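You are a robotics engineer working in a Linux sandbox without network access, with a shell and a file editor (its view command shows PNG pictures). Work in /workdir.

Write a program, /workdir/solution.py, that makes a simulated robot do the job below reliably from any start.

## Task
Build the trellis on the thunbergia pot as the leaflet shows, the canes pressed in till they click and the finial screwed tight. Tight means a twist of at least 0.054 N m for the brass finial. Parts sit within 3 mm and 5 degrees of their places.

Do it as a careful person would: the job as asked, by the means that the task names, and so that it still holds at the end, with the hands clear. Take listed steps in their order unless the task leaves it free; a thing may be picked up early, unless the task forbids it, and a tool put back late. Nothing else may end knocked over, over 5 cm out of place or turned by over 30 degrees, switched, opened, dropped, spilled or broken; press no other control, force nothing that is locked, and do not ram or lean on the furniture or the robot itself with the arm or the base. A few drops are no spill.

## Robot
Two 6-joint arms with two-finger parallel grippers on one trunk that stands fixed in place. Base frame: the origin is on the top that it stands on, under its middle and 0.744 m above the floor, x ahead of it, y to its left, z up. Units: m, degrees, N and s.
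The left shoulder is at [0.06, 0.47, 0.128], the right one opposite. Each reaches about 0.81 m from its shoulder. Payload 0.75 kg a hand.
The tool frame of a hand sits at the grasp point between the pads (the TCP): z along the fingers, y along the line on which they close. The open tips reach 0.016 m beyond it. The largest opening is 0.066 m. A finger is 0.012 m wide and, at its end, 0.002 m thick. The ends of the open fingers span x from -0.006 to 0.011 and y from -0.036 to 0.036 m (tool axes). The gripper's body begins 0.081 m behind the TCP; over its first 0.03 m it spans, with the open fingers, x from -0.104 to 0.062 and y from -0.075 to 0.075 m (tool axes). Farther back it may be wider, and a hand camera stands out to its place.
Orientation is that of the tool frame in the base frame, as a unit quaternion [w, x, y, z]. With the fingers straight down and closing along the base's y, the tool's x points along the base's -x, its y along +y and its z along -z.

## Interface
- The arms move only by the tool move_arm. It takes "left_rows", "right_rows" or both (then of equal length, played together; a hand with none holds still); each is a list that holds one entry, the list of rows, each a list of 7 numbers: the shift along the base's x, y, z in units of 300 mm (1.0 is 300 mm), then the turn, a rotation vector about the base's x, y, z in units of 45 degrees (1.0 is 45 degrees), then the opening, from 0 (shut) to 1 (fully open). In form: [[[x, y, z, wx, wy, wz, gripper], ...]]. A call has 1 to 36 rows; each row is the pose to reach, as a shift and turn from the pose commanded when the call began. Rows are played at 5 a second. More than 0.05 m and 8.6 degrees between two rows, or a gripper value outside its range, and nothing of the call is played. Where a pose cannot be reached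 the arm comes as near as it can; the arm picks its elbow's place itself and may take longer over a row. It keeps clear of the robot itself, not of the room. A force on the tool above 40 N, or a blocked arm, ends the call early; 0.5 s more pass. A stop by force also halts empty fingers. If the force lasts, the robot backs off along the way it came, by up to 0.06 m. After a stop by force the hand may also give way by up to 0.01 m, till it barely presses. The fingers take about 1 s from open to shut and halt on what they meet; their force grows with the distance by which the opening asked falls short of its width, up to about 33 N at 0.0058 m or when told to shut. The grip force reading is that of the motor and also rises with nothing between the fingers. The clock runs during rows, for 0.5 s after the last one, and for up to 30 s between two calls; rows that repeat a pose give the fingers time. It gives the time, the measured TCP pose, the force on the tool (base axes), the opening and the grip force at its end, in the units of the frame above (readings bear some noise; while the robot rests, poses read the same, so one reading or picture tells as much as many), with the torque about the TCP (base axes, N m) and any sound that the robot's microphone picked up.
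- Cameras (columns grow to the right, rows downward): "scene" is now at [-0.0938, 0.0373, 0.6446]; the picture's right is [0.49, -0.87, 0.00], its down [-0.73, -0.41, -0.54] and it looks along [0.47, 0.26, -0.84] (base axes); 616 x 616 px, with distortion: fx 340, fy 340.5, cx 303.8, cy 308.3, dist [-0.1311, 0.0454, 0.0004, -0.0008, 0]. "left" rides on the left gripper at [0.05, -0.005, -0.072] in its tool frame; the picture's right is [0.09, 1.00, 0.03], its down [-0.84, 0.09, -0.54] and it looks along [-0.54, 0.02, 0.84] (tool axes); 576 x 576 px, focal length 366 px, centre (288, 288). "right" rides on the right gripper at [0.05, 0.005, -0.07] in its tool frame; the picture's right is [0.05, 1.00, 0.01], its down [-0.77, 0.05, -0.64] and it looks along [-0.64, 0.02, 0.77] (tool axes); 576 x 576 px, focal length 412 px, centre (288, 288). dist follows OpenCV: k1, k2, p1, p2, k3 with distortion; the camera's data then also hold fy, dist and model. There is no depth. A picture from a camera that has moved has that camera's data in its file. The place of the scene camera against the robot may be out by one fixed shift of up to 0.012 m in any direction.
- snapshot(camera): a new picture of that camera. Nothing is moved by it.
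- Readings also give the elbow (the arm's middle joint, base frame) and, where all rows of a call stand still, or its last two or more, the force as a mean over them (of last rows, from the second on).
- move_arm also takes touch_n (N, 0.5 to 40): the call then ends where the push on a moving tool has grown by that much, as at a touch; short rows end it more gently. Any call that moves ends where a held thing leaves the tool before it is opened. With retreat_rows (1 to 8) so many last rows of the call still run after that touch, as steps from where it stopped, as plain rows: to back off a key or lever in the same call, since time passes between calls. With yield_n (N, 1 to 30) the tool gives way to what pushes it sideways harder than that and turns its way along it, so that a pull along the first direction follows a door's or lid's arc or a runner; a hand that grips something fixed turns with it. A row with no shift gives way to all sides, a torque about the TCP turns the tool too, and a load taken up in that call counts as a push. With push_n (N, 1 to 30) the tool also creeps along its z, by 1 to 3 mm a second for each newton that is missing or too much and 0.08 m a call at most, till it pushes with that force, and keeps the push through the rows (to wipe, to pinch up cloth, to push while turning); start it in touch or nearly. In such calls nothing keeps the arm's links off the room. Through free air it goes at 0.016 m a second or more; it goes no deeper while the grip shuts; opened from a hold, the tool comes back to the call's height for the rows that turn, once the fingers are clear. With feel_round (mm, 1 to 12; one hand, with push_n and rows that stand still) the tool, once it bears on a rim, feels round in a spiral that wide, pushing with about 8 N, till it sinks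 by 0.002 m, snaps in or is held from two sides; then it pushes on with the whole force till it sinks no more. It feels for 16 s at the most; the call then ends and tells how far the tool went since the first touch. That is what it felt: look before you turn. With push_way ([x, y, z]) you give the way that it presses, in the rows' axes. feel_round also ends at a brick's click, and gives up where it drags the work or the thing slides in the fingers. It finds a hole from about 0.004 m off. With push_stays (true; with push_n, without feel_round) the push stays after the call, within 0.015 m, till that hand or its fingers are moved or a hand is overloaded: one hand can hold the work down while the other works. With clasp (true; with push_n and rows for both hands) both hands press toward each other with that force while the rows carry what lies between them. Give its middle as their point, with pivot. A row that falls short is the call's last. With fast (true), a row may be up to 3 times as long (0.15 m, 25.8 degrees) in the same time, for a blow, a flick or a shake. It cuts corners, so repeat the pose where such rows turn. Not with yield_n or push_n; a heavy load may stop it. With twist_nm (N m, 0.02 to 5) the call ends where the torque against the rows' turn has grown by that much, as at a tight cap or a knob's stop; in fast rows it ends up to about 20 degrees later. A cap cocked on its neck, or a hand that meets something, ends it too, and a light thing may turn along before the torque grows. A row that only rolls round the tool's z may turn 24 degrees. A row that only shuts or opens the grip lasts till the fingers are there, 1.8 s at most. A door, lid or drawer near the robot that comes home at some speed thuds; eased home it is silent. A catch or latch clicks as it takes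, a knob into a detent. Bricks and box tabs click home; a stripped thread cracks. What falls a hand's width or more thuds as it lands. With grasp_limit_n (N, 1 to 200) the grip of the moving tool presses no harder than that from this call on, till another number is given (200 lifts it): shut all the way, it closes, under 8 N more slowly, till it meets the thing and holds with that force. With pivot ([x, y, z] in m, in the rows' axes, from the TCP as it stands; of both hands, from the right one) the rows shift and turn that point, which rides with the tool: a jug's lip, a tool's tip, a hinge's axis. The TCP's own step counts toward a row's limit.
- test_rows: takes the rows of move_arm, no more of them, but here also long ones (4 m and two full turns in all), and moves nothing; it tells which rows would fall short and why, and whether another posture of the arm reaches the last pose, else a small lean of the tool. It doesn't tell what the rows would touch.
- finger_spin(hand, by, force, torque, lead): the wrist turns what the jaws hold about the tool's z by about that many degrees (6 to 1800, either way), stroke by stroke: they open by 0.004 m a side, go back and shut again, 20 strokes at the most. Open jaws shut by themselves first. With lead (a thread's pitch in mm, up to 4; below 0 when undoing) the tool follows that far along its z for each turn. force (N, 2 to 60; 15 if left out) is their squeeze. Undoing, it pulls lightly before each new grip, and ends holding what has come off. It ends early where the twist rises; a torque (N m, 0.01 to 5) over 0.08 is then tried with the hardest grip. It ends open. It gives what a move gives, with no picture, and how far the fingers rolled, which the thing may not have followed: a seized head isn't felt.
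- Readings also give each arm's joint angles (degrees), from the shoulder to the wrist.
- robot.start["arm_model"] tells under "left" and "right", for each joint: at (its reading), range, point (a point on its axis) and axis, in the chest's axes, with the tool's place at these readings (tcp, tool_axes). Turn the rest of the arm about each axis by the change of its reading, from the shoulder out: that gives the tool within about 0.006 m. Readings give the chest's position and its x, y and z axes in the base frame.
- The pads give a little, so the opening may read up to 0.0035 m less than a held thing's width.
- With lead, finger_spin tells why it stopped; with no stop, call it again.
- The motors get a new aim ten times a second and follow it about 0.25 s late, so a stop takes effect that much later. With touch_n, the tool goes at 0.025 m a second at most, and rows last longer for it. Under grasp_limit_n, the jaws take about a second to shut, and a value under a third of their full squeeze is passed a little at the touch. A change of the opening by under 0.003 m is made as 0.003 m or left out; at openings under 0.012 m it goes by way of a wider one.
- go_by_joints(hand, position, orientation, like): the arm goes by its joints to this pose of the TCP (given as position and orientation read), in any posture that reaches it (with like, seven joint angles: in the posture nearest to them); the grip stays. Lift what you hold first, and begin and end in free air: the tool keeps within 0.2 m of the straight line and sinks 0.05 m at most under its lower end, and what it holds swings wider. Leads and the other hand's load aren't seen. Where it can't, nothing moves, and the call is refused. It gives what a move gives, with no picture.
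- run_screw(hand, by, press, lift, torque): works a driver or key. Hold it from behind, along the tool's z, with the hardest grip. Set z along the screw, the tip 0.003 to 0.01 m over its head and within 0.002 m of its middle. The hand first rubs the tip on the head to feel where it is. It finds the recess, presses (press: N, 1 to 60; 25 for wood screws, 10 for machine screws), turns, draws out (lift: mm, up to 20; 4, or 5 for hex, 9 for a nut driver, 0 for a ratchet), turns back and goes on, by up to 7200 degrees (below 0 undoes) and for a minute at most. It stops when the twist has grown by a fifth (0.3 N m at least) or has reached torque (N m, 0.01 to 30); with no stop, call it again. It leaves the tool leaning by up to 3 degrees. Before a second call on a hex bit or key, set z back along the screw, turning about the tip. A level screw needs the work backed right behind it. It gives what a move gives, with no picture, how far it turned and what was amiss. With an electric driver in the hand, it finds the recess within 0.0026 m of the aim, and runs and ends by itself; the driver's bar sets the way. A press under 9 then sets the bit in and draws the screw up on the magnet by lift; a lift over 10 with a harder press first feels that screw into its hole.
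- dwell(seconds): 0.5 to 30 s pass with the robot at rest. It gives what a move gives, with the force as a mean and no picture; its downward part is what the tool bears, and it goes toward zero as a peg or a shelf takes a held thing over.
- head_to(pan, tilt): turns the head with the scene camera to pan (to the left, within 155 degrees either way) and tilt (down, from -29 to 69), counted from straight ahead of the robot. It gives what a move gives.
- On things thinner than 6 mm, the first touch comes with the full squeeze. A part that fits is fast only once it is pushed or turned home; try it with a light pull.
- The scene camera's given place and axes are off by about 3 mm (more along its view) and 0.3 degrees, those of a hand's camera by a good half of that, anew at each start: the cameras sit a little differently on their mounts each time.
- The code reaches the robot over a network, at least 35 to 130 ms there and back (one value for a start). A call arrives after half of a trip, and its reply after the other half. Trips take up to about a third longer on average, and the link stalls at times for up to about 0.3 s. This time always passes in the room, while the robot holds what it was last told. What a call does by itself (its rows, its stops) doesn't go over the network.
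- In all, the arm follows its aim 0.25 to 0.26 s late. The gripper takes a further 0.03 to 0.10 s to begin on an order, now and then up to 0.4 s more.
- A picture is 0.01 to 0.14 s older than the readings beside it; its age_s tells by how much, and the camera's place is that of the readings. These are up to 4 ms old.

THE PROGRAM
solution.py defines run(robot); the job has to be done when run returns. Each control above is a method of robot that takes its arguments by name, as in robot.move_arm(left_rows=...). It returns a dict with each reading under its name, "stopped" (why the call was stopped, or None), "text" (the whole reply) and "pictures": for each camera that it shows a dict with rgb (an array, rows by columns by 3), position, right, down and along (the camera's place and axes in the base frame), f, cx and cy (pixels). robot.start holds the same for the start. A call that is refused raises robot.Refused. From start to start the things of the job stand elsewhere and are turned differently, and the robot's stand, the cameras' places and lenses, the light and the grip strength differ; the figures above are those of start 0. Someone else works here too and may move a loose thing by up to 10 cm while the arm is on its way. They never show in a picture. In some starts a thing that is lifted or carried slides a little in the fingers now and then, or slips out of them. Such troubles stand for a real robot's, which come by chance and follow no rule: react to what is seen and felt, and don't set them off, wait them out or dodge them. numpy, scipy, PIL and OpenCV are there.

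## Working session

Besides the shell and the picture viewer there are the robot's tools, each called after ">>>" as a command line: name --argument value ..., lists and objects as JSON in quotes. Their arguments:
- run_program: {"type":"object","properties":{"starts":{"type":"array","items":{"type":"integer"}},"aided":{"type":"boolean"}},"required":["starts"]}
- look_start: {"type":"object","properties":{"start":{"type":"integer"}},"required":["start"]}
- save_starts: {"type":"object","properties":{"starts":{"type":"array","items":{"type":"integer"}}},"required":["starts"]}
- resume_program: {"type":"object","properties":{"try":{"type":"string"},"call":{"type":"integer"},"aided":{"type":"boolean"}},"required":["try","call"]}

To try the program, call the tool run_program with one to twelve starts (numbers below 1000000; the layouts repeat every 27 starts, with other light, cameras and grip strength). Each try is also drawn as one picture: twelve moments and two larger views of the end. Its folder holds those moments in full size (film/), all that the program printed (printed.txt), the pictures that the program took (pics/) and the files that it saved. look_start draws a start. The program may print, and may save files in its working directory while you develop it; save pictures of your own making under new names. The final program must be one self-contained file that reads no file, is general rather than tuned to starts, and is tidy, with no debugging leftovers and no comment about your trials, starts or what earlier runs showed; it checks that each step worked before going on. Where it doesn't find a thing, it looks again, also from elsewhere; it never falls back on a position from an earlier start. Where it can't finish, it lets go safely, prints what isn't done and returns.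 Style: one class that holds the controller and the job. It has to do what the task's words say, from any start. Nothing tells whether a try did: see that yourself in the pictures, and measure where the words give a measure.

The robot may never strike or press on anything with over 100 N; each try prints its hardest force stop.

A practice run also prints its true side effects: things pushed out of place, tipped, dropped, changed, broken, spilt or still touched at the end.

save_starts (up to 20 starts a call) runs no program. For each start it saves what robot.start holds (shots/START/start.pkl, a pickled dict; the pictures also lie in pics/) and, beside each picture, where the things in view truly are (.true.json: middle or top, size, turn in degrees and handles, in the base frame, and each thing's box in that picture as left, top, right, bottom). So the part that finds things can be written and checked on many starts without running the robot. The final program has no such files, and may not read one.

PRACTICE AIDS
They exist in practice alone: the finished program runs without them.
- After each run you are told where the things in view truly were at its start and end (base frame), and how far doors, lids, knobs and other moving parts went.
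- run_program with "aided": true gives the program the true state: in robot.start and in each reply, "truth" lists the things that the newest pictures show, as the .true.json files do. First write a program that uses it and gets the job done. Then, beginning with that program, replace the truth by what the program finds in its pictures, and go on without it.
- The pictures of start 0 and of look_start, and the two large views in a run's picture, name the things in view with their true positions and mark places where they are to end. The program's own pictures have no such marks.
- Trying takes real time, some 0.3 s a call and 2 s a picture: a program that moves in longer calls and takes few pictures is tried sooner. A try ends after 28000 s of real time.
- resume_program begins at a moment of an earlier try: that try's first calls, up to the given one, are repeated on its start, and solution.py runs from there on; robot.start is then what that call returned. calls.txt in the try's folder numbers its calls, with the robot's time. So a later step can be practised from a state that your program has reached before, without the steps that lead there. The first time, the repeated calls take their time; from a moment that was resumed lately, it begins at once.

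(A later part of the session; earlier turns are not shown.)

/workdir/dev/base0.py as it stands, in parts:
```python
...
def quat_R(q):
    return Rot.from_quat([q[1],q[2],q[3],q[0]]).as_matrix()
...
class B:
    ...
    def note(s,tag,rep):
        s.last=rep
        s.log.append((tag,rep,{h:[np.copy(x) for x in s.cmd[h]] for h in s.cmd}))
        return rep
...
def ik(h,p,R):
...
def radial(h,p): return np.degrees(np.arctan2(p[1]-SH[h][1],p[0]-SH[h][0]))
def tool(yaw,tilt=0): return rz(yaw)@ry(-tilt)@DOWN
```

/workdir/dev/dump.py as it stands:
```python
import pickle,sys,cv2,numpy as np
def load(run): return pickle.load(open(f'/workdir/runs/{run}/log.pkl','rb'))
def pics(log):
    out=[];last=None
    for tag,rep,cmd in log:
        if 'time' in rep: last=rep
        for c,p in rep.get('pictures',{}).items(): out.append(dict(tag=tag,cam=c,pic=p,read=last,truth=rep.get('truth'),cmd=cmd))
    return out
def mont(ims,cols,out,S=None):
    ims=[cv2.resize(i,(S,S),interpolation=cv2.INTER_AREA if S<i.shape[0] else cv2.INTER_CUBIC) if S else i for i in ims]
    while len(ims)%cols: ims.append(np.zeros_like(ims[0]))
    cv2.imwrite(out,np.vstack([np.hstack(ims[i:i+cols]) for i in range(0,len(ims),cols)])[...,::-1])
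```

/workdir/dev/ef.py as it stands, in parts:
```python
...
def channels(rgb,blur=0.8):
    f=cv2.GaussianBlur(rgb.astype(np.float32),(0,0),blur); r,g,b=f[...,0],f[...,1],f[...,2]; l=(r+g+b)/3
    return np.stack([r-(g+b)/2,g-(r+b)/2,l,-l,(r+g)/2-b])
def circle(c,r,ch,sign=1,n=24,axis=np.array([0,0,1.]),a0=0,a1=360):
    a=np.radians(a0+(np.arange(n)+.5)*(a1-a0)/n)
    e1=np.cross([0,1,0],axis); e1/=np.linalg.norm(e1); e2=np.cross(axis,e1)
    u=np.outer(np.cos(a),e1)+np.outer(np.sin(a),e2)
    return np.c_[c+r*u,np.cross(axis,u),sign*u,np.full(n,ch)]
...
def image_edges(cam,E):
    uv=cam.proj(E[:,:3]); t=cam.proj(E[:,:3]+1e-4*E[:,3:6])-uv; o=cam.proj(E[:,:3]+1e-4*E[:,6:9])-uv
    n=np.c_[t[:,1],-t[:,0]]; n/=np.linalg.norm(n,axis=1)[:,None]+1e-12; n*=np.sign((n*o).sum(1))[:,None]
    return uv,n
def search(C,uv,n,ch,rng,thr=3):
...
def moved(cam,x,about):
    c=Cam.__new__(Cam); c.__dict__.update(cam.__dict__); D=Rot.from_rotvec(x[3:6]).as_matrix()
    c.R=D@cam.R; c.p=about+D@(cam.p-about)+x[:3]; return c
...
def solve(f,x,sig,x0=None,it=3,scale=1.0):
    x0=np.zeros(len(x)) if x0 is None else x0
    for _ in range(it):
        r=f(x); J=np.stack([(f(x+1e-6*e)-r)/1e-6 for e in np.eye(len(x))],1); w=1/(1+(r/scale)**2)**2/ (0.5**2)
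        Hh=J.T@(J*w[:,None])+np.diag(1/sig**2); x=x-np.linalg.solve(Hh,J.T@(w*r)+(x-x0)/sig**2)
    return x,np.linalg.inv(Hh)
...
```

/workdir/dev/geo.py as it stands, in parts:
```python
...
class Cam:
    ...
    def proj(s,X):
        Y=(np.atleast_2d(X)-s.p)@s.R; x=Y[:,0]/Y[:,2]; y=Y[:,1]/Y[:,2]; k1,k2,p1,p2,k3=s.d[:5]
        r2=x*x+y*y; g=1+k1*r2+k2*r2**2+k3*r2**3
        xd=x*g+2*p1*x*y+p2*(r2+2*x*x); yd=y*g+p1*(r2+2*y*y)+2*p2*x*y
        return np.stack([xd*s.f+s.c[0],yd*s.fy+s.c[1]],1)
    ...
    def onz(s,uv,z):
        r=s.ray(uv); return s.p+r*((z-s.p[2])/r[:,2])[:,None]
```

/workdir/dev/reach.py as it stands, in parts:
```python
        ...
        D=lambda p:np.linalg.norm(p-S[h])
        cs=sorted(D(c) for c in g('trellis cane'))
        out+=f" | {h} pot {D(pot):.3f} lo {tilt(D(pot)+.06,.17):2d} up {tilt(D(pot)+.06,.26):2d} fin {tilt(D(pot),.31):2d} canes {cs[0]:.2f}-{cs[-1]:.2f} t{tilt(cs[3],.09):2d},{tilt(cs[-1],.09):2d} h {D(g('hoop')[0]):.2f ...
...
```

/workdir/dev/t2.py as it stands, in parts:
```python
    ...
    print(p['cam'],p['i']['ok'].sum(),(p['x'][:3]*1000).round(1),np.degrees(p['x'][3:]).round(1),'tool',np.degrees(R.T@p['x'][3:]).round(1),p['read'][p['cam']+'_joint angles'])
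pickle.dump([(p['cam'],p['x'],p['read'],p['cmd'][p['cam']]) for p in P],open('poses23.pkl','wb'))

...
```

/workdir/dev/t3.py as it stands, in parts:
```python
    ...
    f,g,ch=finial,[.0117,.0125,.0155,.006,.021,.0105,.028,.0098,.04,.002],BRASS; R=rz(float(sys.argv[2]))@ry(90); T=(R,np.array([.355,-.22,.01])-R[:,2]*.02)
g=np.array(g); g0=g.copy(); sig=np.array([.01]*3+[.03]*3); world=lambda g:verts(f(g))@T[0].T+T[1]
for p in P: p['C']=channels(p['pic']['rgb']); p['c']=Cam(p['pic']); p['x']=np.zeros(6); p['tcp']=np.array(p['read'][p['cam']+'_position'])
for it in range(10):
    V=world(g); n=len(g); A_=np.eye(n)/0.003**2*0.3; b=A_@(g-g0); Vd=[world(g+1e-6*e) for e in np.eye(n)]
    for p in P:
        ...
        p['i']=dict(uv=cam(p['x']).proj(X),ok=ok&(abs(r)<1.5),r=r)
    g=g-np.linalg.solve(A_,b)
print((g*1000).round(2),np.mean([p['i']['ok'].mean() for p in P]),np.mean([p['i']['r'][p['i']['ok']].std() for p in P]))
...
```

```bash
cd /workdir/dev; python3 -c "
from dump import *; from geo import *
P=pics(load('005_start23'))
c=Cam(P[47]['pic']); X=c.onz([[240,188],[352,114]],0.01); d=X[1]-X[0]; print(X,np.degrees(np.arctan2(d[1],d[0])))
"; python3 t3.py finial 95;  python3 t3.py finial 91; python3 -c "
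import cv2,numpy as np
a=[cv2.imread(n+'.png') for n in('hoop','crown','finial')]; w=1900
cv2.imwrite('a.png',np.vstack([np.pad(i,((0,0),(0,w-i.shape[1]),(0,0))) for i in a]))"
```

```text
[[ 0.35152758 -0.24239509  0.01      ]
 [ 0.35721733 -0.20255764  0.01      ]] 81.87174392479264
[9.630e+00 1.825e+01 1.550e+01 6.000e+00 2.100e+01 1.050e+01 2.001e+01
 5.940e+00 3.216e+01 2.000e-02] 0.346025719156164 0.5572581063010008
[-0.6  2.9 -0. ] [-2.9 -0.4  1.9]
[-1.6  2.6  2.1] [-1.3 -0.1  2.5]
[ 5.5  0.  -4.3] [0.6 0.  2.7]
[-16.3  -2.3  -3.2] [-0.1  0.3  0.2]
[  1.1 -13.4   9.6] [ 4.  -0.4  6.6]
[  4.5 -10.4   6.5] [2.9 0.2 5.1]
[ 7.96 14.12 22.5  11.23 27.28 14.48 27.89  8.5  38.37  2.36] 0.22460946568061316 0.6712821211532329
[-0.5  1.7 -5.9] [-1.1  0.1  0.9]
[-1.5  2.1  2.1] [ 0.6 -0.  -1.8]
[-4.5 -1.5  1.9] [-1.3  0.2 -0. ]
[-1.6 -1.4  2.3] [ 1.4 -0.3 -2. ]
[-0.8  1.2 -0.9] [ 2.8 -0.5 -3.4]
[ 1.1  1.7 -3.5] [0.5 0.3 5.3]
```

View /workdir/dev/a.png

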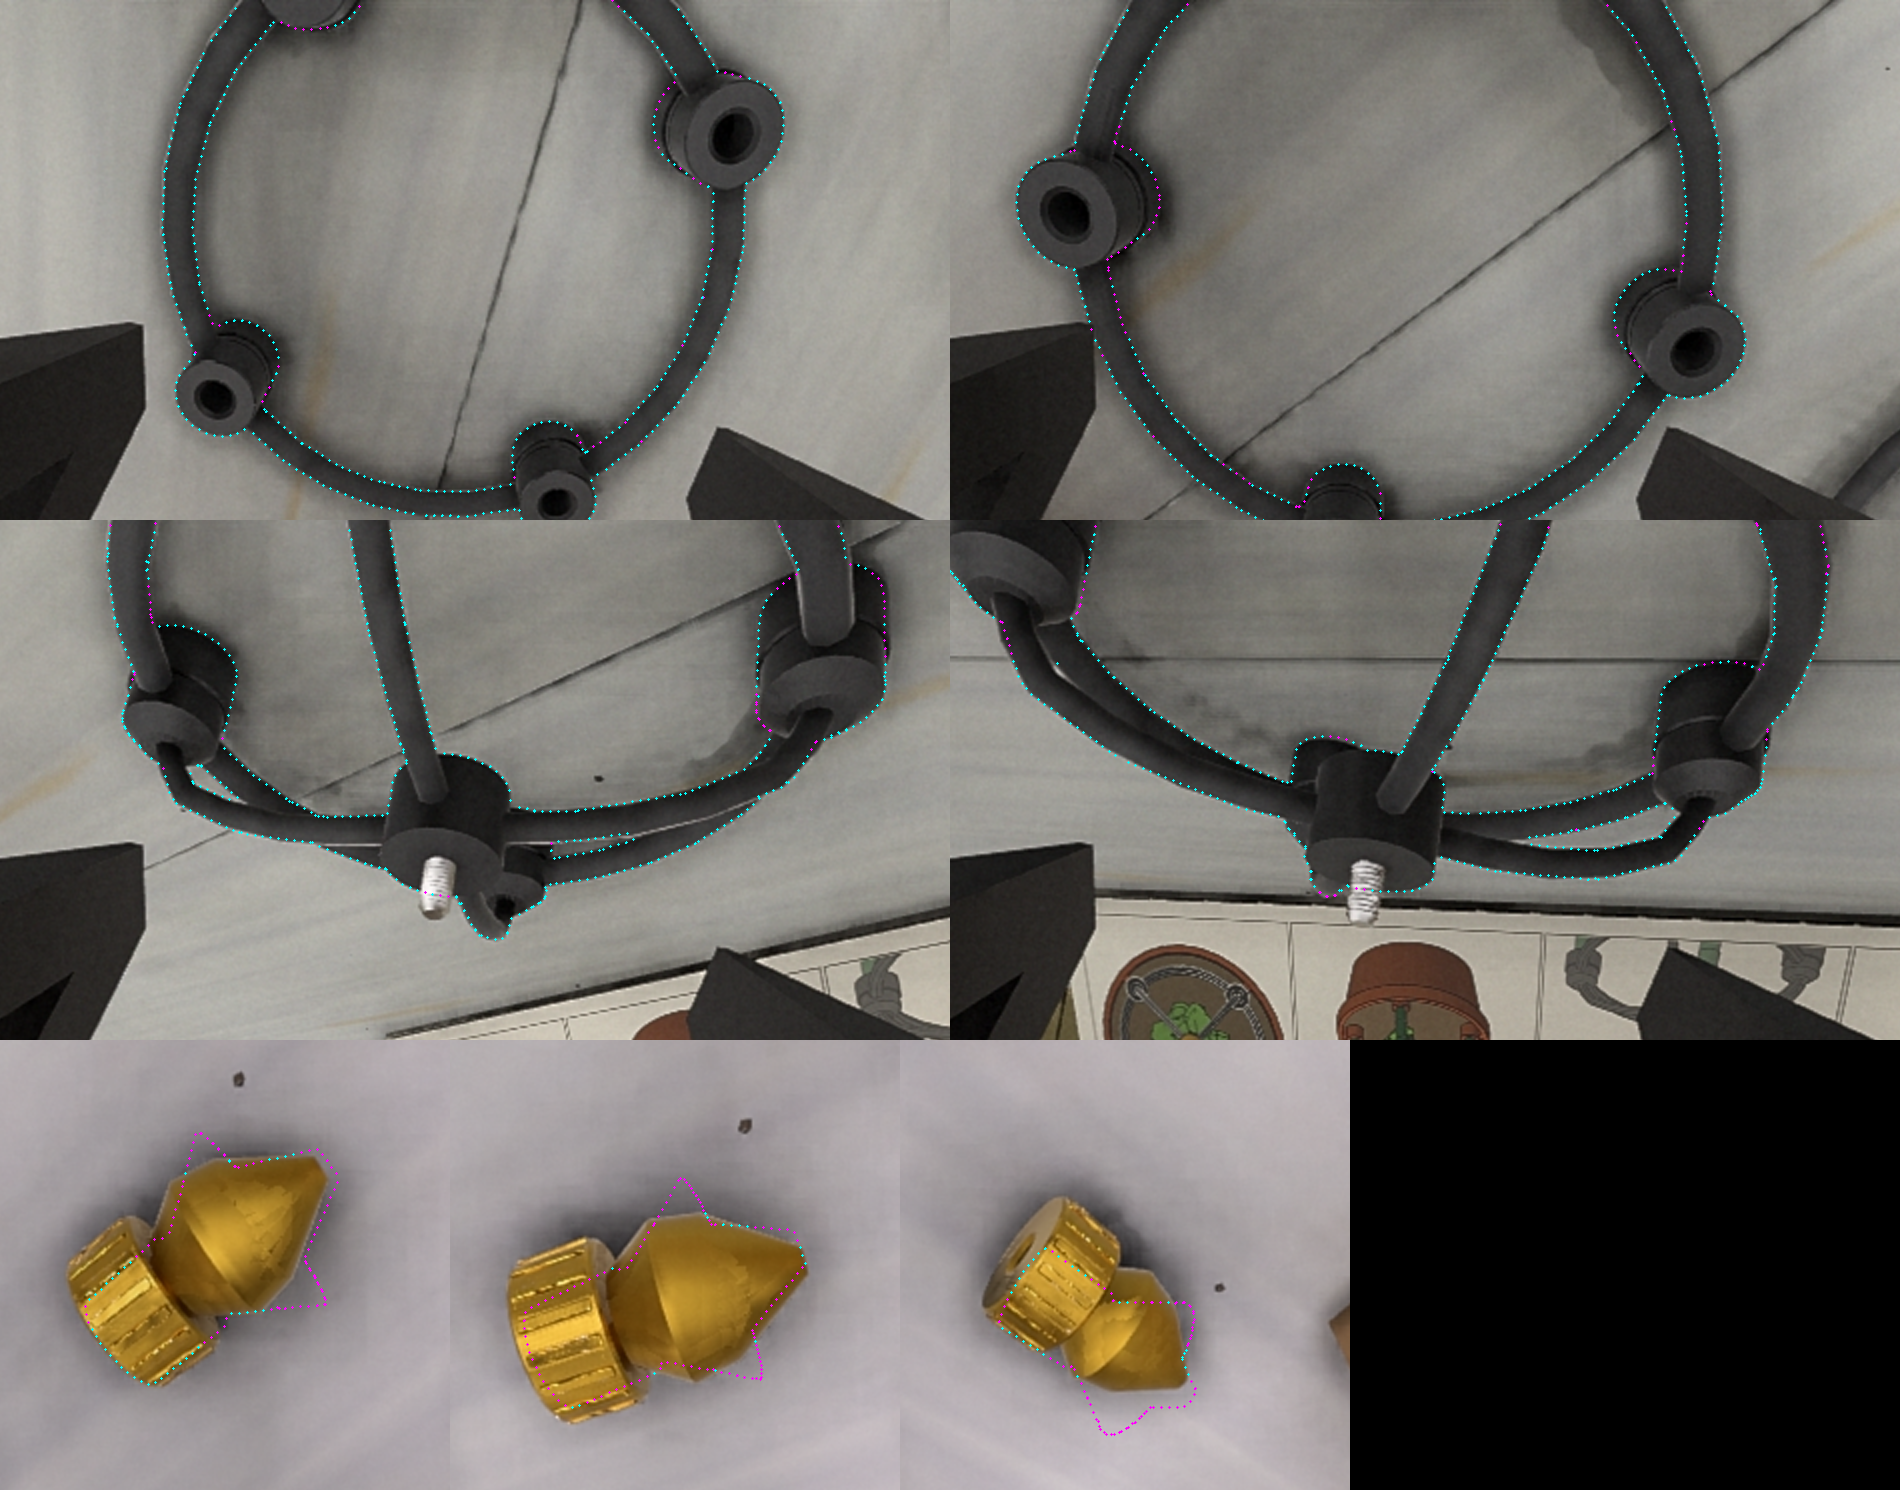

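```bash
cd /workdir/dev; python3 - <<'E'
s=open('t3.py').read()
s=s.replace("A_=np.eye(n)/0.003**2*0.3","A_=np.eye(n)/0.001**2*0.5").replace("    g=g-np.linalg.solve(A_,b)","    g=g-np.clip(np.linalg.solve(A_,b),-.0005,.0005)*(it>1)").replace("range(10):\n    V","range(14):\n    V")
s=s.replace("sig=np.array([.01]*3+[.03]*3)","sig=np.array([.003]*3+[.02]*3)")
open('t3.py','w').write(s)
E
python3 t3.py finial 83
cat > t4.py <<'E'
from dump import *; from ef import *
from scipy.optimize import least_squares
P=[p for p in pics(load('005_start23')) if p['tag']=='pot']; X=pickle.load(open('poses23.pkl','rb'))
cn=[t for t in P[0]['truth'] if t['name']=='trellis cane']
for p,x in zip(P,X): p['c']=moved(Cam(p['pic']),x[1],np.array(p['read'][p['cam']+'_position'])); p['C']=channels(p['pic']['rgb'])
for t in cn:
    g=np.array([*t['centre'][:2],0.089,0.0057,0.019]); 
    def edges(g,c):
        az=np.degrees(np.arctan2(*(g[:2]-c.p[:2])[::-1]))
        return np.vstack([rod(np.r_[g[:2],.03],np.r_[g[:2],.085],g[3],GREEN,c.p,10),circle(g[:3],g[3],GREEN,1,8,a0=az-70,a1=az+70),circle(np.r_[g[:2],g[4]],g[3],GREEN,1,8,a0=az+110,a1=az+250)])
    for rng in(6,6,4,2,2):
        M=[]
        for p in P[:22]:
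            E=edges(g,p['c']); uv,n=image_edges(p['c'],E); q,ok,_=search(p['C'],uv,n,E[:,9].astype(int),rng,8); M.append((p['c'],q,n,ok))
        r=least_squares(lambda g:np.concatenate([((c.proj(edges(g,c)[:,:3])-q)*n).sum(1)[ok] for c,q,n,ok in M]),g,loss='cauchy',f_scale=rng/3,x_scale=1e-3); g=r.x
    print(t['centre'],(g*1000).round(1),len(r.fun),np.median(abs(r.fun)).round(2))
E
python3 t4.py
```

```text
[12.18 11.23 14.49  7.91 20.42 11.6  27.81  9.75 39.07  1.83] 0.9391322287781404 0.36786281864309195
[-1.6  0.9  1.5] [ 0.3 -0.3 -3.2]
[-1.3  2.4  2.2] [-0.2  0.3 -3.2]
[-1.2 -1.5  1.3] [ 2.1  0.1 -2.5]
[ 0.  -1.5  1.6] [ 2.1  0.1 -2.8]
[-1.1 -1.8 -0.1] [ 0.7  0.1 -3.6]
[-0.8 -2.3 -0.3] [ 0.1  0.  -3.1]
[0.137, -0.091, 0.047] [138.1 -91.6  84.5   5.4  11.3] 103 0.24
[0.197, -0.094, 0.047] [197.7 -94.3  83.9   5.6  19. ] 133 0.3
[0.256, -0.096, 0.047] [257.3 -96.4  83.9   5.5  16.3] 124 0.22
[0.316, -0.099, 0.047] [317.1 -98.6  83.8   5.6  17. ] 100 0.22
[0.134, -0.151, 0.047] [ 136.3 -150.8   85.2    5.3   19. ] 108 0.27
[0.194, -0.153, 0.047] [ 195.7 -153.2   85.     5.3   17.2] 123 0.25
[0.254, -0.156, 0.047] [ 255.2 -155.5   84.8    5.3   19. ] 111 0.26
[0.314, -0.159, 0.047] [ 315.  -157.7   84.8    5.4   14.8] 93 0.28/workdir/dev/ef.py:16: RuntimeWarning: invalid value encountered in sqrt
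  o=s*w*np.sqrt(1-k*k)-v*k; out.append(np.c_[P+r*o,T,o,np.full(len(P),ch)])
```

View /workdir/dev/finial.png

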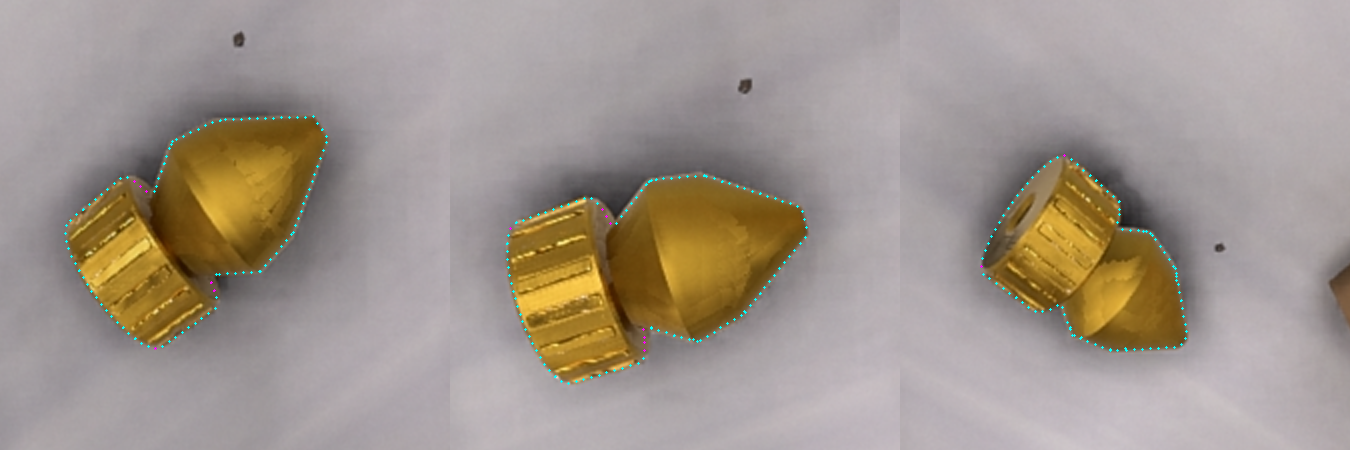

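```bash
cd /workdir/dev
cat > t5.py <<'E'
from dump import *; from base0 import *
np.set_printoptions(linewidth=200,suppress=True,precision=1)
L=load('005_start23'); prev={}
for tag,rep,cmd in L:
    if 'time' not in rep: continue
    for h in('left','right'):
        q=ik(h,cmd[h][0],cmd[h][1]); qr=np.array(rep[h+'_joint angles']); q2=ik(h,np.array(rep[h+'_position']),quat_R(rep[h+'_orientation']))
        if q is None or q2 is None: continue
        if h in prev and np.abs(q-prev[h]).max()>0.1 and rep['time']%1<.55: print(h[0],'move',np.delete(q-prev[h],2),'\terr',np.delete(qr-q,2).round(2),'\tikerr',np.abs(q2-qr).max().round(2),rep[h+'_ft_force'])
        prev[h]=q
E
python3 t5.py
```

```text
l move [  0.    5.5  14.4   0.9 -16.5 -11.2] 	err [-0.4  0.1 -1.8 -0.6  3.1  0.9] 	ikerr 0.1 [1.4, -0.6, 2.1]
l move [ 21.1  21.2 -39.4 -46.6  37.4  73.7] 	err [-0.8 -0.7 -0.2  1.1  1.1 -1.1] 	ikerr 0.12 [-4.5, 0.7, -1.2]
l move [  2.1 -26.8  54.2 -95.5 -73.  105.9] 	err [ -1.9  -1.1  -0.8  86.8  -0.5 -88.3] 	ikerr 0.87 [4.1, -0.1, -0.4]
l move [  9.9  17.4 -42.5  81.4  63.  -28.8] 	err [ 0.4 -1.6  1.  -0.2 -0.1 -0.4] 	ikerr 0.15 [-3.6, 2.3, -1.1]
l move [  0.   -2.6 -16.9   0.5  19.3  -3. ] 	err [ 0.2  1.2 -0.1 -0.6 -0.   0.1] 	ikerr 0.11 [-0.2, 0.2, -1.1]
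l move [-8.1 -2.5 -1.1  4.4  4.9 -5.2] 	err [-0.4  1.1 -0.8  0.   2.7  0.1] 	ikerr 0.11 [-1.1, 0.2, -3.0]
l move [ 21.5   2.7  -7.4 -18.8   6.6  62.3] 	err [-1.  -0.8 -0.5  1.1  1.8 -1.5] 	ikerr 0.08 [-2.4, 3.2, -1.5]
l move [  9.9  15.6 -11.1  -7.    7.4  49.9] 	err [-0.8 -1.3 -0.   1.1  1.3 -1.2] 	ikerr 0.08 [-1.8, 2.8, -1.6]
l move [ 17.7 -16.   13.6 -14.3  -9.4  64.7] 	err [-0.1 -0.4 -0.7  0.2  0.9 -0.6] 	ikerr 0.13 [1.6, -2.3, 0.2]
l move [  0.   -5.7 -19.7   1.7  24.   -8.7] 	err [ 0.6  0.3  0.2 -0.8  0.4 -0.1] 	ikerr 0.09 [0.8, -0.5, -1.1]
l move [  -9.9   36.5  -48.8   20.7   10.2 -178.3] 	err [-0.5  1.3 -2.8  0.8  3.2  0.2] 	ikerr 0.1 [-2.4, 3.2, -2.6]
l move [ 17.1   0.2  -4.7 -19.3   2.   20.1] 	err [-0.5  1.5 -3.2  1.2  3.1 -0.1] 	ikerr 0.14 [-2.9, 6.0, -4.2]
l move [-11.3  -9.1  25.1  16.6 -18.9  -6.5] 	err [-0.1  2.5 -2.3  0.6  2.8  0.6] 	ikerr 0.09 [3.1, -4.0, 1.6]
l move [-9.1 -6.   8.3  8.5 -2.4 -3.5] 	err [-0.3  2.2 -2.2  0.4  3.   0.5] 	ikerr 0.12 [3.2, -2.6, 1.5]
l move [ 19.    8.3 -14.1 -20.7   6.   23.1] 	err [-0.5  0.5 -1.7  0.9  2.5 -0.3] 	ikerr 0.13 [-2.8, 4.1, -3.1]
l move [  1.5  -1.8  14.    5.  -16.3   1. ] 	err [-0.7  1.8 -1.4  0.8  2.4 -0.7] 	ikerr 0.12 [3.3, -3.8, 0.6]
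l move [  0.8 -10.    9.7  -1.2  -6.3  13.3] 	err [-0.9  1.5 -1.3  1.4  1.7 -1.3] 	ikerr 0.15 [2.2, -2.9, 1.8]
l move [  6.2   4.3 -12.6  -7.   14.1  21.7] 	err [-0.7 -0.4 -0.4  1.1  0.7 -1.1] 	ikerr 0.15 [-2.0, 3.6, -2.4]
l move [-1.1  6.5 -1.7  1.5 -1.5 15. ] 	err [-0.1 -0.6  0.3  0.3  0.6 -0.3] 	ikerr 0.12 [-1.9, 3.2, -2.3]
l move [ -4.4   4.  -11.1   8.8  10.2  -8.3] 	err [ 0.2 -0.7  0.   0.2  0.3 -0.7] 	ikerr 0.22 [-1.1, 4.3, -1.2]
l move [-11.3  21.  -41.1  16.2  33.5  -3. ] 	err [ 0.2 -0.3 -0.5 -0.3  0.4 -0.2] 	ikerr 0.15 [-2.3, 5.5, -3.7]
l move [ 11.9 -14.7  29.7 -15.2 -22.1  17.7] 	err [-0.   1.4 -1.   0.   0.6 -0.7] 	ikerr 0.15 [2.4, -5.8, 2.6]
l move [ 2.4 -1.8  7.3 -4.2 -6.4  6.7] 	err [-0.1  1.3 -0.9 -0.5  0.6 -0.5] 	ikerr 0.17 [2.0, -5.1, 2.3]
l move [ 0.   0.2 -1.4 -0.   1.2 -0. ] 	err [ 0.1  1.1 -0.1 -0.5  0.3 -0.4] 	ikerr 0.11 [-0.7, 1.9, -2.4]
r move [ -4.2  -7.3   4.2   8.5  -0.4 -24.4] 	err [ 0.4  2.1 -0.4 -0.2 -0.3  0.2] 	ikerr 0.06 [1.7, 6.0, 1.9]
r move [ -5.4   0.6  -4.7   8.9   5.2 -20.7] 	err [-0.1  1.1  0.6  0.7 -0.4 -0.3] 	ikerr 0.11 [-0.8, -1.8, -2.0]
r move [ -2.7   2.2 -19.2   2.6  20.2 -15. ] 	err [-0.1  0.7 -0.9  0.7  0.5  0.2] 	ikerr 0.21 [-2.3, -5.8, -3.6]
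r move [-10.   -9.2  34.1  17.5 -31.  -41.6] 	err [-0.2  2.2 -0.7  0.6  1.3  0.3] 	ikerr 0.16 [3.4, 5.3, 1.3]
r move [-11.4  -9.5  10.   10.8   1.  -14.4] 	err [-0.2  2.4 -1.1  0.5  0.9  0. ] 	ikerr 0.08 [2.6, 2.9, 0.3]
r move [  0.7  13.4 -31.6  -5.3  23.7  -1.9] 	err [-0.4  1.2 -1.8  1.   1.8  0.8] 	ikerr 0.17 [-3.9, -5.3, -3.7]
r move [-14.4 -22.3  39.7 -18.1  -8.9 136.1] 	err [ 0.5  1.2 -0.2 -0.5 -0.2 -0.3] 	ikerr 0.12 [3.2, 3.2, 0.4]
r move [  0.    8.4  24.3   0.4 -32.6  -1.7] 	err [ 0.1 -0.8  0.1 -0.6  0.4  0.3] 	ikerr 0.24 [0.2, 1.0, 0.7]
r move [  7.3  -3.7   6.  -14.5  -8.3  -1.9] 	err [-0.2  1.2 -0.1  0.3  0.3 -0.1] 	ikerr 0.15 [3.8, 2.3, -0.4]
r move [ -4.   -5.6   1.2  12.4   1.4 -72.3] 	err [-0.2  0.7  1.   0.7 -0.1 -0.8] 	ikerr 0.18 [0.6, 0.3, -2.4]
r move [  1.5   9.5  -7.2  -0.4   4.8 -27.1] 	err [-0.5 -0.6  0.6  1.1  0.3 -0.8] 	ikerr 0.15 [-2.5, -3.0, -0.2]
r move [-13.8  -5.9  14.3  35.8 -12.3 -58.5] 	err [-0.3  1.5 -0.6 -0.2  1.4  0. ] 	ikerr 0.1 [3.4, 1.1, -0.8]
r move [  0.    3.7   6.9  -0.  -10.6   0. ] 	err [-0.4 -0.7  0.1  0.7  0.2 -0.7] 	ikerr 0.21 [0.7, 0.1, 2.6]
r move [ 0.  -3.7 -6.9  0.  10.6 -0. ] 	err [-0.3  1.3  1.   0.7 -0.3 -0.6] 	ikerr 0.07 [1.0, 0.6, -2.3]
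l move [ 45.7  13.4  -7.2  25.8 -38.1 -42.7] 	err [-0.9  0.3 -1.1  1.3  2.2 -0.6] 	ikerr 0.17 [-2.2, 2.5, -1.6]
```

```bash
cd /workdir; cat dev/base0.py > solution.py; cat >> solution.py <<'E'
def run(robot):
    b=B(robot); h='left'; import io,contextlib
    p0=np.array([0.26,0.12,0.2]); R=tool(radial(h,p0))
    def go(*a,**k):
        with contextlib.redirect_stdout(io.StringIO()): return b.go(h,*a,**k)
    def show(tag):
        r=b.last; print(tag,'cmd',(R.T@(b.cmd[h][0]-p0)*1000).round(1),'at',(R.T@(np.array(r[h+'_position'])-p0)*1000).round(1),'rot',Rot.from_matrix(R.T@quat_R(r[h+'_orientation'])).as_rotvec(degrees=True).round(1),'F',(R.T@r[h+'_ft_force']).round(1),'t',r['time'])
    np.set_printoptions(suppress=True)
    go(p0+[0,0,0.05],R); go(p0); show('arrive')
    b.note('',robot.dwell(seconds=3)); show('dwell')
    for ax in range(3):
        for k in(2,4,6,8,6,4,2,0,-2):
            go(p0+R[:,ax]*k*1e-3*(2 if ax==2 else 1)); show('xyz'[ax])
        go(p0)
    go(p0+[0,0,0.03]); show('up'); go(hold=10); show('hold')
    go(p0,nmin=15); show('slow down'); go(p0+[0,0,0.03],nmin=15); show('slow up')
    go(p0,touch_n=8); show('touch mode down'); print(b.last['text'])
E
```

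```text
(no output)
```

>>> run_program --starts '[5]'

```text
start 5: the program ran to its end; ended at 42 s after 38 calls; force stops 0; side effects: none; picture: runs/006_start5/film.png
truly, at the start (base frame, m): thunbergia pot middle [0.273, 0.061, 0.083], turned -82.0 degrees; trellis hoop middle [0.208, 0.344, 0.006], turned -87.0 degrees; trellis crown middle [0.393, 0.347, 0.023], turned 55.0 degrees; trellis cane middle [0.122, -0.15, 0.04], turned 166.0 degrees; trellis cane middle [0.181, -0.142, 0.04], turned -25.0 degrees; trellis cane middle [0.24, -0.134, 0.04], turned 40.0 degrees; trellis cane middle [0.298, -0.126, 0.04], turned 89.0 degrees; trellis cane middle [0.13, -0.208, 0.04], turned -155.0 degrees; trellis cane middle [0.189, -0.2, 0.04], turned -50.0 degrees; trellis cane middle [0.247, -0.192, 0.04], turned -35.0 degrees; trellis cane middle [0.306, -0.185, 0.04], turned 122.0 degrees; brass finial middle [0.39, -0.187, 0.003], turned 180.0 degrees; cane block middle [0.214, -0.167, 0.002], turned -82.0 degrees; leaflet middle [0.615, 0.365, 0.114], turned -92.0 degrees
truly, at the end (base frame, m): thunbergia pot middle [0.273, 0.061, 0.083], turned -82.0 degrees; trellis hoop middle [0.208, 0.344, 0.006], turned -87.0 degrees; trellis crown middle [0.393, 0.347, 0.023], turned 55.0 degrees; trellis cane middle [0.122, -0.15, 0.04], turned 166.0 degrees; trellis cane middle [0.181, -0.142, 0.04], turned -25.0 degrees; trellis cane middle [0.24, -0.134, 0.04], turned 40.0 degrees; trellis cane middle [0.298, -0.126, 0.04], turned 89.0 degrees; trellis cane middle [0.13, -0.208, 0.04], turned -155.0 degrees; trellis cane middle [0.189, -0.2, 0.04], turned -50.0 degrees; trellis cane middle [0.247, -0.192, 0.04], turned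 -35.0 degrees; trellis cane middle [0.306, -0.185, 0.04], turned 122.0 degrees; brass finial middle [0.39, -0.187, 0.003], turned 180.0 degrees; cane block middle [0.214, -0.167, 0.002], turned -82.0 degrees
0.9 -0.  -0.3] F [-1.7  0.4 -1.1] t 17.3
y cmd [-0.  6.  0.] at [ 1.2  7.  -4.9] rot [ 0.9 -0.  -0.3] F [-1.9 -0.5 -1.3] t 18.0
y cmd [0. 4. 0.] at [ 1.4  6.2 -4.8] rot [ 1.  -0.1 -0.2] F [0.6 1.2 0.5] t 18.8
y cmd [-0.  2.  0.] at [ 1.3  4.1 -4.8] rot [ 1.  -0.1 -0.2] F [ 0.3  0.6 -1.4] t 19.5
y cmd [0. 0. 0.] at [ 1.4  1.2 -4.9] rot [ 1.   0.1 -0.3] F [ 0.6  0.2 -0.6] t 20.3
y cmd [ 0. -2.  0.] at [ 1.3 -0.9 -4.8] rot [ 1.   0.1 -0.3] F [-1.4  0.  -1. ] t 21.0
z cmd [0. 0. 4.] at [ 1.3 -0.9 -3.3] rot [ 1.  -0.1 -0.3] F [-1.6 -0.4 -1.9] t 22.5
z cmd [0. 0. 8.] at [ 1.3 -0.9  0.6] rot [ 1.  -0.1 -0.3] F [-2.  -0.1 -2.5] t 23.3
z cmd [ 0.  0. 12.] at [ 1.4 -0.2  3.9] rot [ 1.  -0.1 -0.4] F [-1.5  0.  -1.2] t 24.0
z cmd [ 0.  0. 16.] at [ 0.9 -0.4  7.8] rot [ 1.  -0.3 -0.4] F [-0.6 -0.6 -2.3] t 24.8
z cmd [ 0.  0. 12.] at [ 1.8 -0.3  7.8] rot [ 0.9 -0.  -0.4] F [ 2.9 -0.2  0.8] t 25.5
z cmd [0. 0. 8.] at [ 3.4 -0.5  6. ] rot [ 1.   0.3 -0.4] F [3.3 0.5 2. ] t 26.2
z cmd [0. 0. 4.] at [ 2.8 -0.6  2.1] rot [ 1.1  0.4 -0.3] F [2.6 0.7 2.1] t 27.0
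z cmd [0. 0. 0.] at [ 2.4 -0.6 -2.7] rot [ 1.   0.3 -0.3] F [ 4.2 -0.   2.5] t 27.7
z cmd [ 0.  0. -4.] at [ 2.8 -0.6 -5.2] rot [ 1.   0.5 -0.3] F [ 3.3 -0.1  2.8] t 28.5
up cmd [  0.   0. -30.] at [  3.   -0.7 -29.5] rot [ 1.   0.5 -0.2] F [3.2 0.2 1.8] t 30.0
hold cmd [  0.   0. -30.] at [  3.1  -0.6 -30.6] rot [ 1.   0.5 -0.2] F [ 3.  -0.1  2.3] t 32.7
slow down cmd [0. 0. 0.] at [ 1.2 -0.3 -6.2] rot [ 0.9 -0.  -0.3] F [-1.3  0.3 -2.3] t 36.3
slow up cmd [  0.   0. -30.] at [  2.7  -0.1 -32.2] rot [ 1.   0.3 -0.3] F [3.1 0.3 2.5] t 39.8
touch mode down cmd [0. 0. 0.] at [ 1.1  0.1 -6.6] rot [ 1.  -0.1 -0.4] F [-2.3 -0.2 -1.6] t 41.5
time: 41.5
left_position: [0.2596, 0.121, 0.2066]
left_orientation: [-0.004, 0.499, 0.866, -0.008]
left_ft_force: [1.0, -2.1, 1.6]
left_torque: [0.15, 0.02, 0.01]
left_opening: 0.0659
left_gripper_force: 0.1
left_joint angles: [59.8, 8.3, 0.0, 83.6, 1.0, 88.2, -0.2]
left_elbow: [0.1119, 0.3819, 0.416]
right_position: [0.349, -0.2316, 0.2355]
right_orientation: [-0.003, 0.0, 1.0, -0.005]
right_ft_force: [0.5, 0.4, 1.4]
right_torque: [-0.05, 0.1, 0.02]
right_opening: 0.0659
right_gripper_force: 0.0
right_joint angles: [39.6, 3.4, 0.0, 84.4, -0.2, 92.9, 39.6]
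right_elbow: [0.1198, -0.4211, 0.424]
left joints allow a turn about the tool's z of: [170.0, -170.0]
chest position: [-0.0001, -0.0, 0.1281]
chest axes: [[1.0, 0.0, 0.0], [0.0, 1.0, 0.0], [0.0, 0.0, 1.0]]
head pan, tilt: [10.2, 53.7]
```

```bash
cd /workdir; head -40 $(ls -d runs/* | tail -1)/printed.txt
```

```text
arrive cmd [0. 0. 0.] at [-0.2 -0.1  3.2] rot [ 1.   1.5 -0.5] F [-4.7  0.1 -1. ] t 3.3
dwell cmd [0. 0. 0.] at [-0.1 -0.   3.9] rot [ 1.   1.5 -0.5] F [-4.5  0.2 -2. ] t 6.8
x cmd [ 2. -0.  0.] at [ 1.9 -0.1  4. ] rot [ 1.   1.5 -0.5] F [-5.8 -0.2 -1.6] t 7.6
x cmd [4. 0. 0.] at [ 3.8 -0.   4.2] rot [ 1.   1.5 -0.4] F [-6.4  0.  -2. ] t 8.3
x cmd [6. 0. 0.] at [ 5.7 -0.1  3.9] rot [ 1.   1.5 -0.4] F [-4.7 -0.6 -2.3] t 9.1
x cmd [ 8. -0.  0.] at [ 7.5 -0.1  3.9] rot [ 1.   1.5 -0.4] F [-5.5  0.3 -1.7] t 9.8
x cmd [6. 0. 0.] at [ 7.5 -0.1  3.9] rot [ 1.   1.5 -0.4] F [ 0.1  0.  -0.2] t 10.6
x cmd [4. 0. 0.] at [ 6.5 -0.3  2.7] rot [ 1.   1.3 -0.4] F [1.6 0.4 2.1] t 11.3
x cmd [ 2. -0.  0.] at [ 4.2 -0.1 -0.6] rot [ 1.   0.8 -0.4] F [3.  0.2 2.6] t 12.1
x cmd [0. 0. 0.] at [ 3.  -0.2 -3.4] rot [ 1.   0.3 -0.4] F [ 5.4 -0.7  2.4] t 12.8
x cmd [-2.  0.  0.] at [ 1.2 -0.3 -4.7] rot [ 1.   0.1 -0.4] F [5.  0.1 2.1] t 13.5
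y cmd [-0.  2.  0.] at [ 1.2  1.1 -4.9] rot [ 1.   0.1 -0.4] F [ 1.8 -0.5  0.9] t 15.0
y cmd [0. 4. 0.] at [ 1.4  3.1 -4.7] rot [ 1.  -0.1 -0.4] F [ 0.  -0.9 -0.4] t 15.8
y cmd [-0.  6.  0.] at [ 1.3  4.9 -4.7] rot [ 0.9 -0.  -0.3] F [-1.   0.8 -0.6] t 16.5
y cmd [0. 8. 0.] at [ 1.2  6.8 -4.9] rot [ 0.9 -0.  -0.3] F [-1.7  0.4 -1.1] t 17.3
y cmd [-0.  6.  0.] at [ 1.2  7.  -4.9] rot [ 0.9 -0.  -0.3] F [-1.9 -0.5 -1.3] t 18.0
y cmd [0. 4. 0.] at [ 1.4  6.2 -4.8] rot [ 1.  -0.1 -0.2] F [0.6 1.2 0.5] t 18.8
y cmd [-0.  2.  0.] at [ 1.3  4.1 -4.8] rot [ 1.  -0.1 -0.2] F [ 0.3  0.6 -1.4] t 19.5
y cmd [0. 0. 0.] at [ 1.4  1.2 -4.9] rot [ 1.   0.1 -0.3] F [ 0.6  0.2 -0.6] t 20.3
y cmd [ 0. -2.  0.] at [ 1.3 -0.9 -4.8] rot [ 1.   0.1 -0.3] F [-1.4  0.  -1. ] t 21.0
z cmd [0. 0. 4.] at [ 1.3 -0.9 -3.3] rot [ 1.  -0.1 -0.3] F [-1.6 -0.4 -1.9] t 22.5
z cmd [0. 0. 8.] at [ 1.3 -0.9  0.6] rot [ 1.  -0.1 -0.3] F [-2.  -0.1 -2.5] t 23.3
z cmd [ 0.  0. 12.] at [ 1.4 -0.2  3.9] rot [ 1.  -0.1 -0.4] F [-1.5  0.  -1.2] t 24.0
z cmd [ 0.  0. 16.] at [ 0.9 -0.4  7.8] rot [ 1.  -0.3 -0.4] F [-0.6 -0.6 -2.3] t 24.8
z cmd [ 0.  0. 12.] at [ 1.8 -0.3  7.8] rot [ 0.9 -0.  -0.4] F [ 2.9 -0.2  0.8] t 25.5
z cmd [0. 0. 8.] at [ 3.4 -0.5  6. ] rot [ 1.   0.3 -0.4] F [3.3 0.5 2. ] t 26.2
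z cmd [0. 0. 4.] at [ 2.8 -0.6  2.1] rot [ 1.1  0.4 -0.3] F [2.6 0.7 2.1] t 27.0
z cmd [0. 0. 0.] at [ 2.4 -0.6 -2.7] rot [ 1.   0.3 -0.3] F [ 4.2 -0.   2.5] t 27.7
z cmd [ 0.  0. -4.] at [ 2.8 -0.6 -5.2] rot [ 1.   0.5 -0.3] F [ 3.3 -0.1  2.8] t 28.5
up cmd [  0.   0. -30.] at [  3.   -0.7 -29.5] rot [ 1.   0.5 -0.2] F [3.2 0.2 1.8] t 30.0
hold cmd [  0.   0. -30.] at [  3.1  -0.6 -30.6] rot [ 1.   0.5 -0.2] F [ 3.  -0.1  2.3] t 32.7
slow down cmd [0. 0. 0.] at [ 1.2 -0.3 -6.2] rot [ 0.9 -0.  -0.3] F [-1.3  0.3 -2.3] t 36.3
slow up cmd [  0.   0. -30.] at [  2.7  -0.1 -32.2] rot [ 1.   0.3 -0.3] F [3.1 0.3 2.5] t 39.8
touch mode down cmd [0. 0. 0.] at [ 1.1  0.1 -6.6] rot [ 1.  -0.1 -0.4] F [-2.3 -0.2 -1.6] t 41.5
time: 41.5
left_position: [0.2596, 0.121, 0.2066]
left_orientation: [-0.004, 0.499, 0.866, -0.008]
left_ft_force: [1.0, -2.1, 1.6]
left_torque: [0.15, 0.02, 0.01]
left_opening: 0.0659
```

```bash
cd /workdir/dev; cat > t6.py <<'E'
from dump import *; from geo import *
from scipy.optimize import least_squares
np.set_printoptions(linewidth=200,suppress=True,precision=2)
X=pickle.load(open('poses23.pkl','rb'))
def chain(h,q):
    s=-1 if h=='left' else 1; p=np.array([0.06,-s*0.47,0.128]); R=np.eye(3); out=[]
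    for a,ax,off in zip(q*[s,1,1,s,1,s],(2,1,1,2,1,2),([0,0,0],[.06,0,.3],[0,0,.2],[0,0,.1],[0,0,.105],[0,0,.095])):
        out.append((p,R[:,ax])); R=R@Rot.from_rotvec(np.eye(3)[ax]*a).as_matrix(); p=p+R@off
    return p,R,out
def torque(h,q):
    p,R,J=chain(h,q); P=[j[0] for j in J]+[p]; m=[0,.8,.32,.41,.12,.6]; com=[0,(P[1]*.3+P[2]*.7),(P[2]+P[3])/2,(P[3]+P[4])/2,(P[4]+P[5])/2,P[5]]
    s=-1 if h=='left' else 1
    return np.array([0]+[sum(np.cross(com[k]-J[i][0],[0,0,-9.8*m[k]])@J[i][1] for k in range(i,6)) for i in range(1,6)])*[s,1,1,s,1,s]
def model(z,h,rd,mode):
    q=np.radians(np.delete(rd[h+'_joint angles'],2)); o=z[2:][:22] if h=='left' else z[2:][22:]; t=torque(h,q)
    d=o[:6].copy()
    if mode>0: d[1:5]+=o[12:16]*t[1:5]
    if mode>1: d[1:5]+=o[16:20]*np.tanh(t[1:5]/0.05)
    p0,R0,_=chain(h,q); p,R,_=chain(h,q+d)
    w=Rot.from_matrix(R@R0.T).as_rotvec()+R0@o[9:12]; dp=p-p0+R0@o[6:9]
    cam=p0+R0@[.05,0,-.072]
    return np.r_[dp+[0,0,z[0]]+z[1]*(cam-[.261,.058,.08])+[z[22],z[23],0],w+[0,0,z[44]]]
for mode in(0,1,2):
    sig=np.r_[.01,.003,np.tile(np.r_[[.02]*6,[.002]*3,[.004]*3,.003,.005,.01,.02,[.005]*4,.0005,.0005],2)]; sig[44]=.005
    W=np.array([.0003]*3+[.002]*3)
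    f=lambda z:np.r_[np.concatenate([(model(z,h,rd,mode)-x)/W for h,x,rd,_ in X]),z/sig]
    r=least_squares(f,np.zeros(46),x_scale=sig); z=r.x; res=r.fun[:-46].reshape(-1,6)*W
    print('mode',mode,'rms mm',res[:,:3].std(0)*1000,'deg',np.degrees(res[:,3:].std(0)),'z',z[0]*1000,'scale%',z[1]*100)
    for o in(z[2:24],z[24:]): print('   off',np.degrees(o[:6]),'cam',o[6:9]*1000,np.degrees(o[9:12]),'flex',np.degrees(o[12:16]),'lash',np.degrees(o[16:20]))
E
python3 t6.py
```

```text
mode 0 rms mm [0.28 0.28 0.42] deg [0.07 0.06 0.03] z -5.4724672877583656 scale% 0.03367928566904254
   off [-0.07 -0.12 -0.07  0.48 -0.29 -1.31] cam [-1.27 -1.08  0.79] [0.03 0.04 0.06] flex [-0. -0.  0. -0.] lash [ 0.  0. -0.  0.]
   off [ 0.17 -0.25 -0.18 -0.6  -0.28 -0.13] cam [ 2.52 -0.44 -1.93] [-0.58 -0.02 -0.02] flex [0. 0. 0. 0.] lash [0. 0. 0. 0.]
mode 1 rms mm [0.28 0.28 0.41] deg [0.07 0.06 0.03] z -5.334055881449032 scale% 0.08229229303847935
   off [-0.08 -0.27 -0.08  0.49 -0.29 -1.33] cam [-1.28 -1.07  1.11] [0.03 0.03 0.06] flex [ 0.02  0.02  0.16 -0.14] lash [ 0.  0.  0. -0.]
   off [ 0.18  0.06  0.36 -0.58 -0.32 -0.12] cam [ 2.27 -0.43 -1.81] [-0.55 -0.06 -0.02] flex [-0.04 -0.16  0.15  0.32] lash [0. 0. 0. 0.]
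mode 2 rms mm [0.27 0.28 0.41] deg [0.07 0.06 0.03] z -5.347669061684719 scale% 0.07990155650275707
   off [-0.08 -0.26 -0.09  0.49 -0.29 -1.33] cam [-1.28 -1.07  1.09] [0.03 0.03 0.06] flex [ 0.02  0.03  0.19 -0.05] lash [-0.02 -0.01 -0.01 -0.01]
   off [ 0.18  0.05  0.32 -0.58 -0.35 -0.11] cam [ 2.33 -0.42 -1.83] [-0.55 -0.04 -0.02] flex [-0.04 -0.15  0.24  0.28] lash [ 0.    0.02 -0.03  0.03]
```

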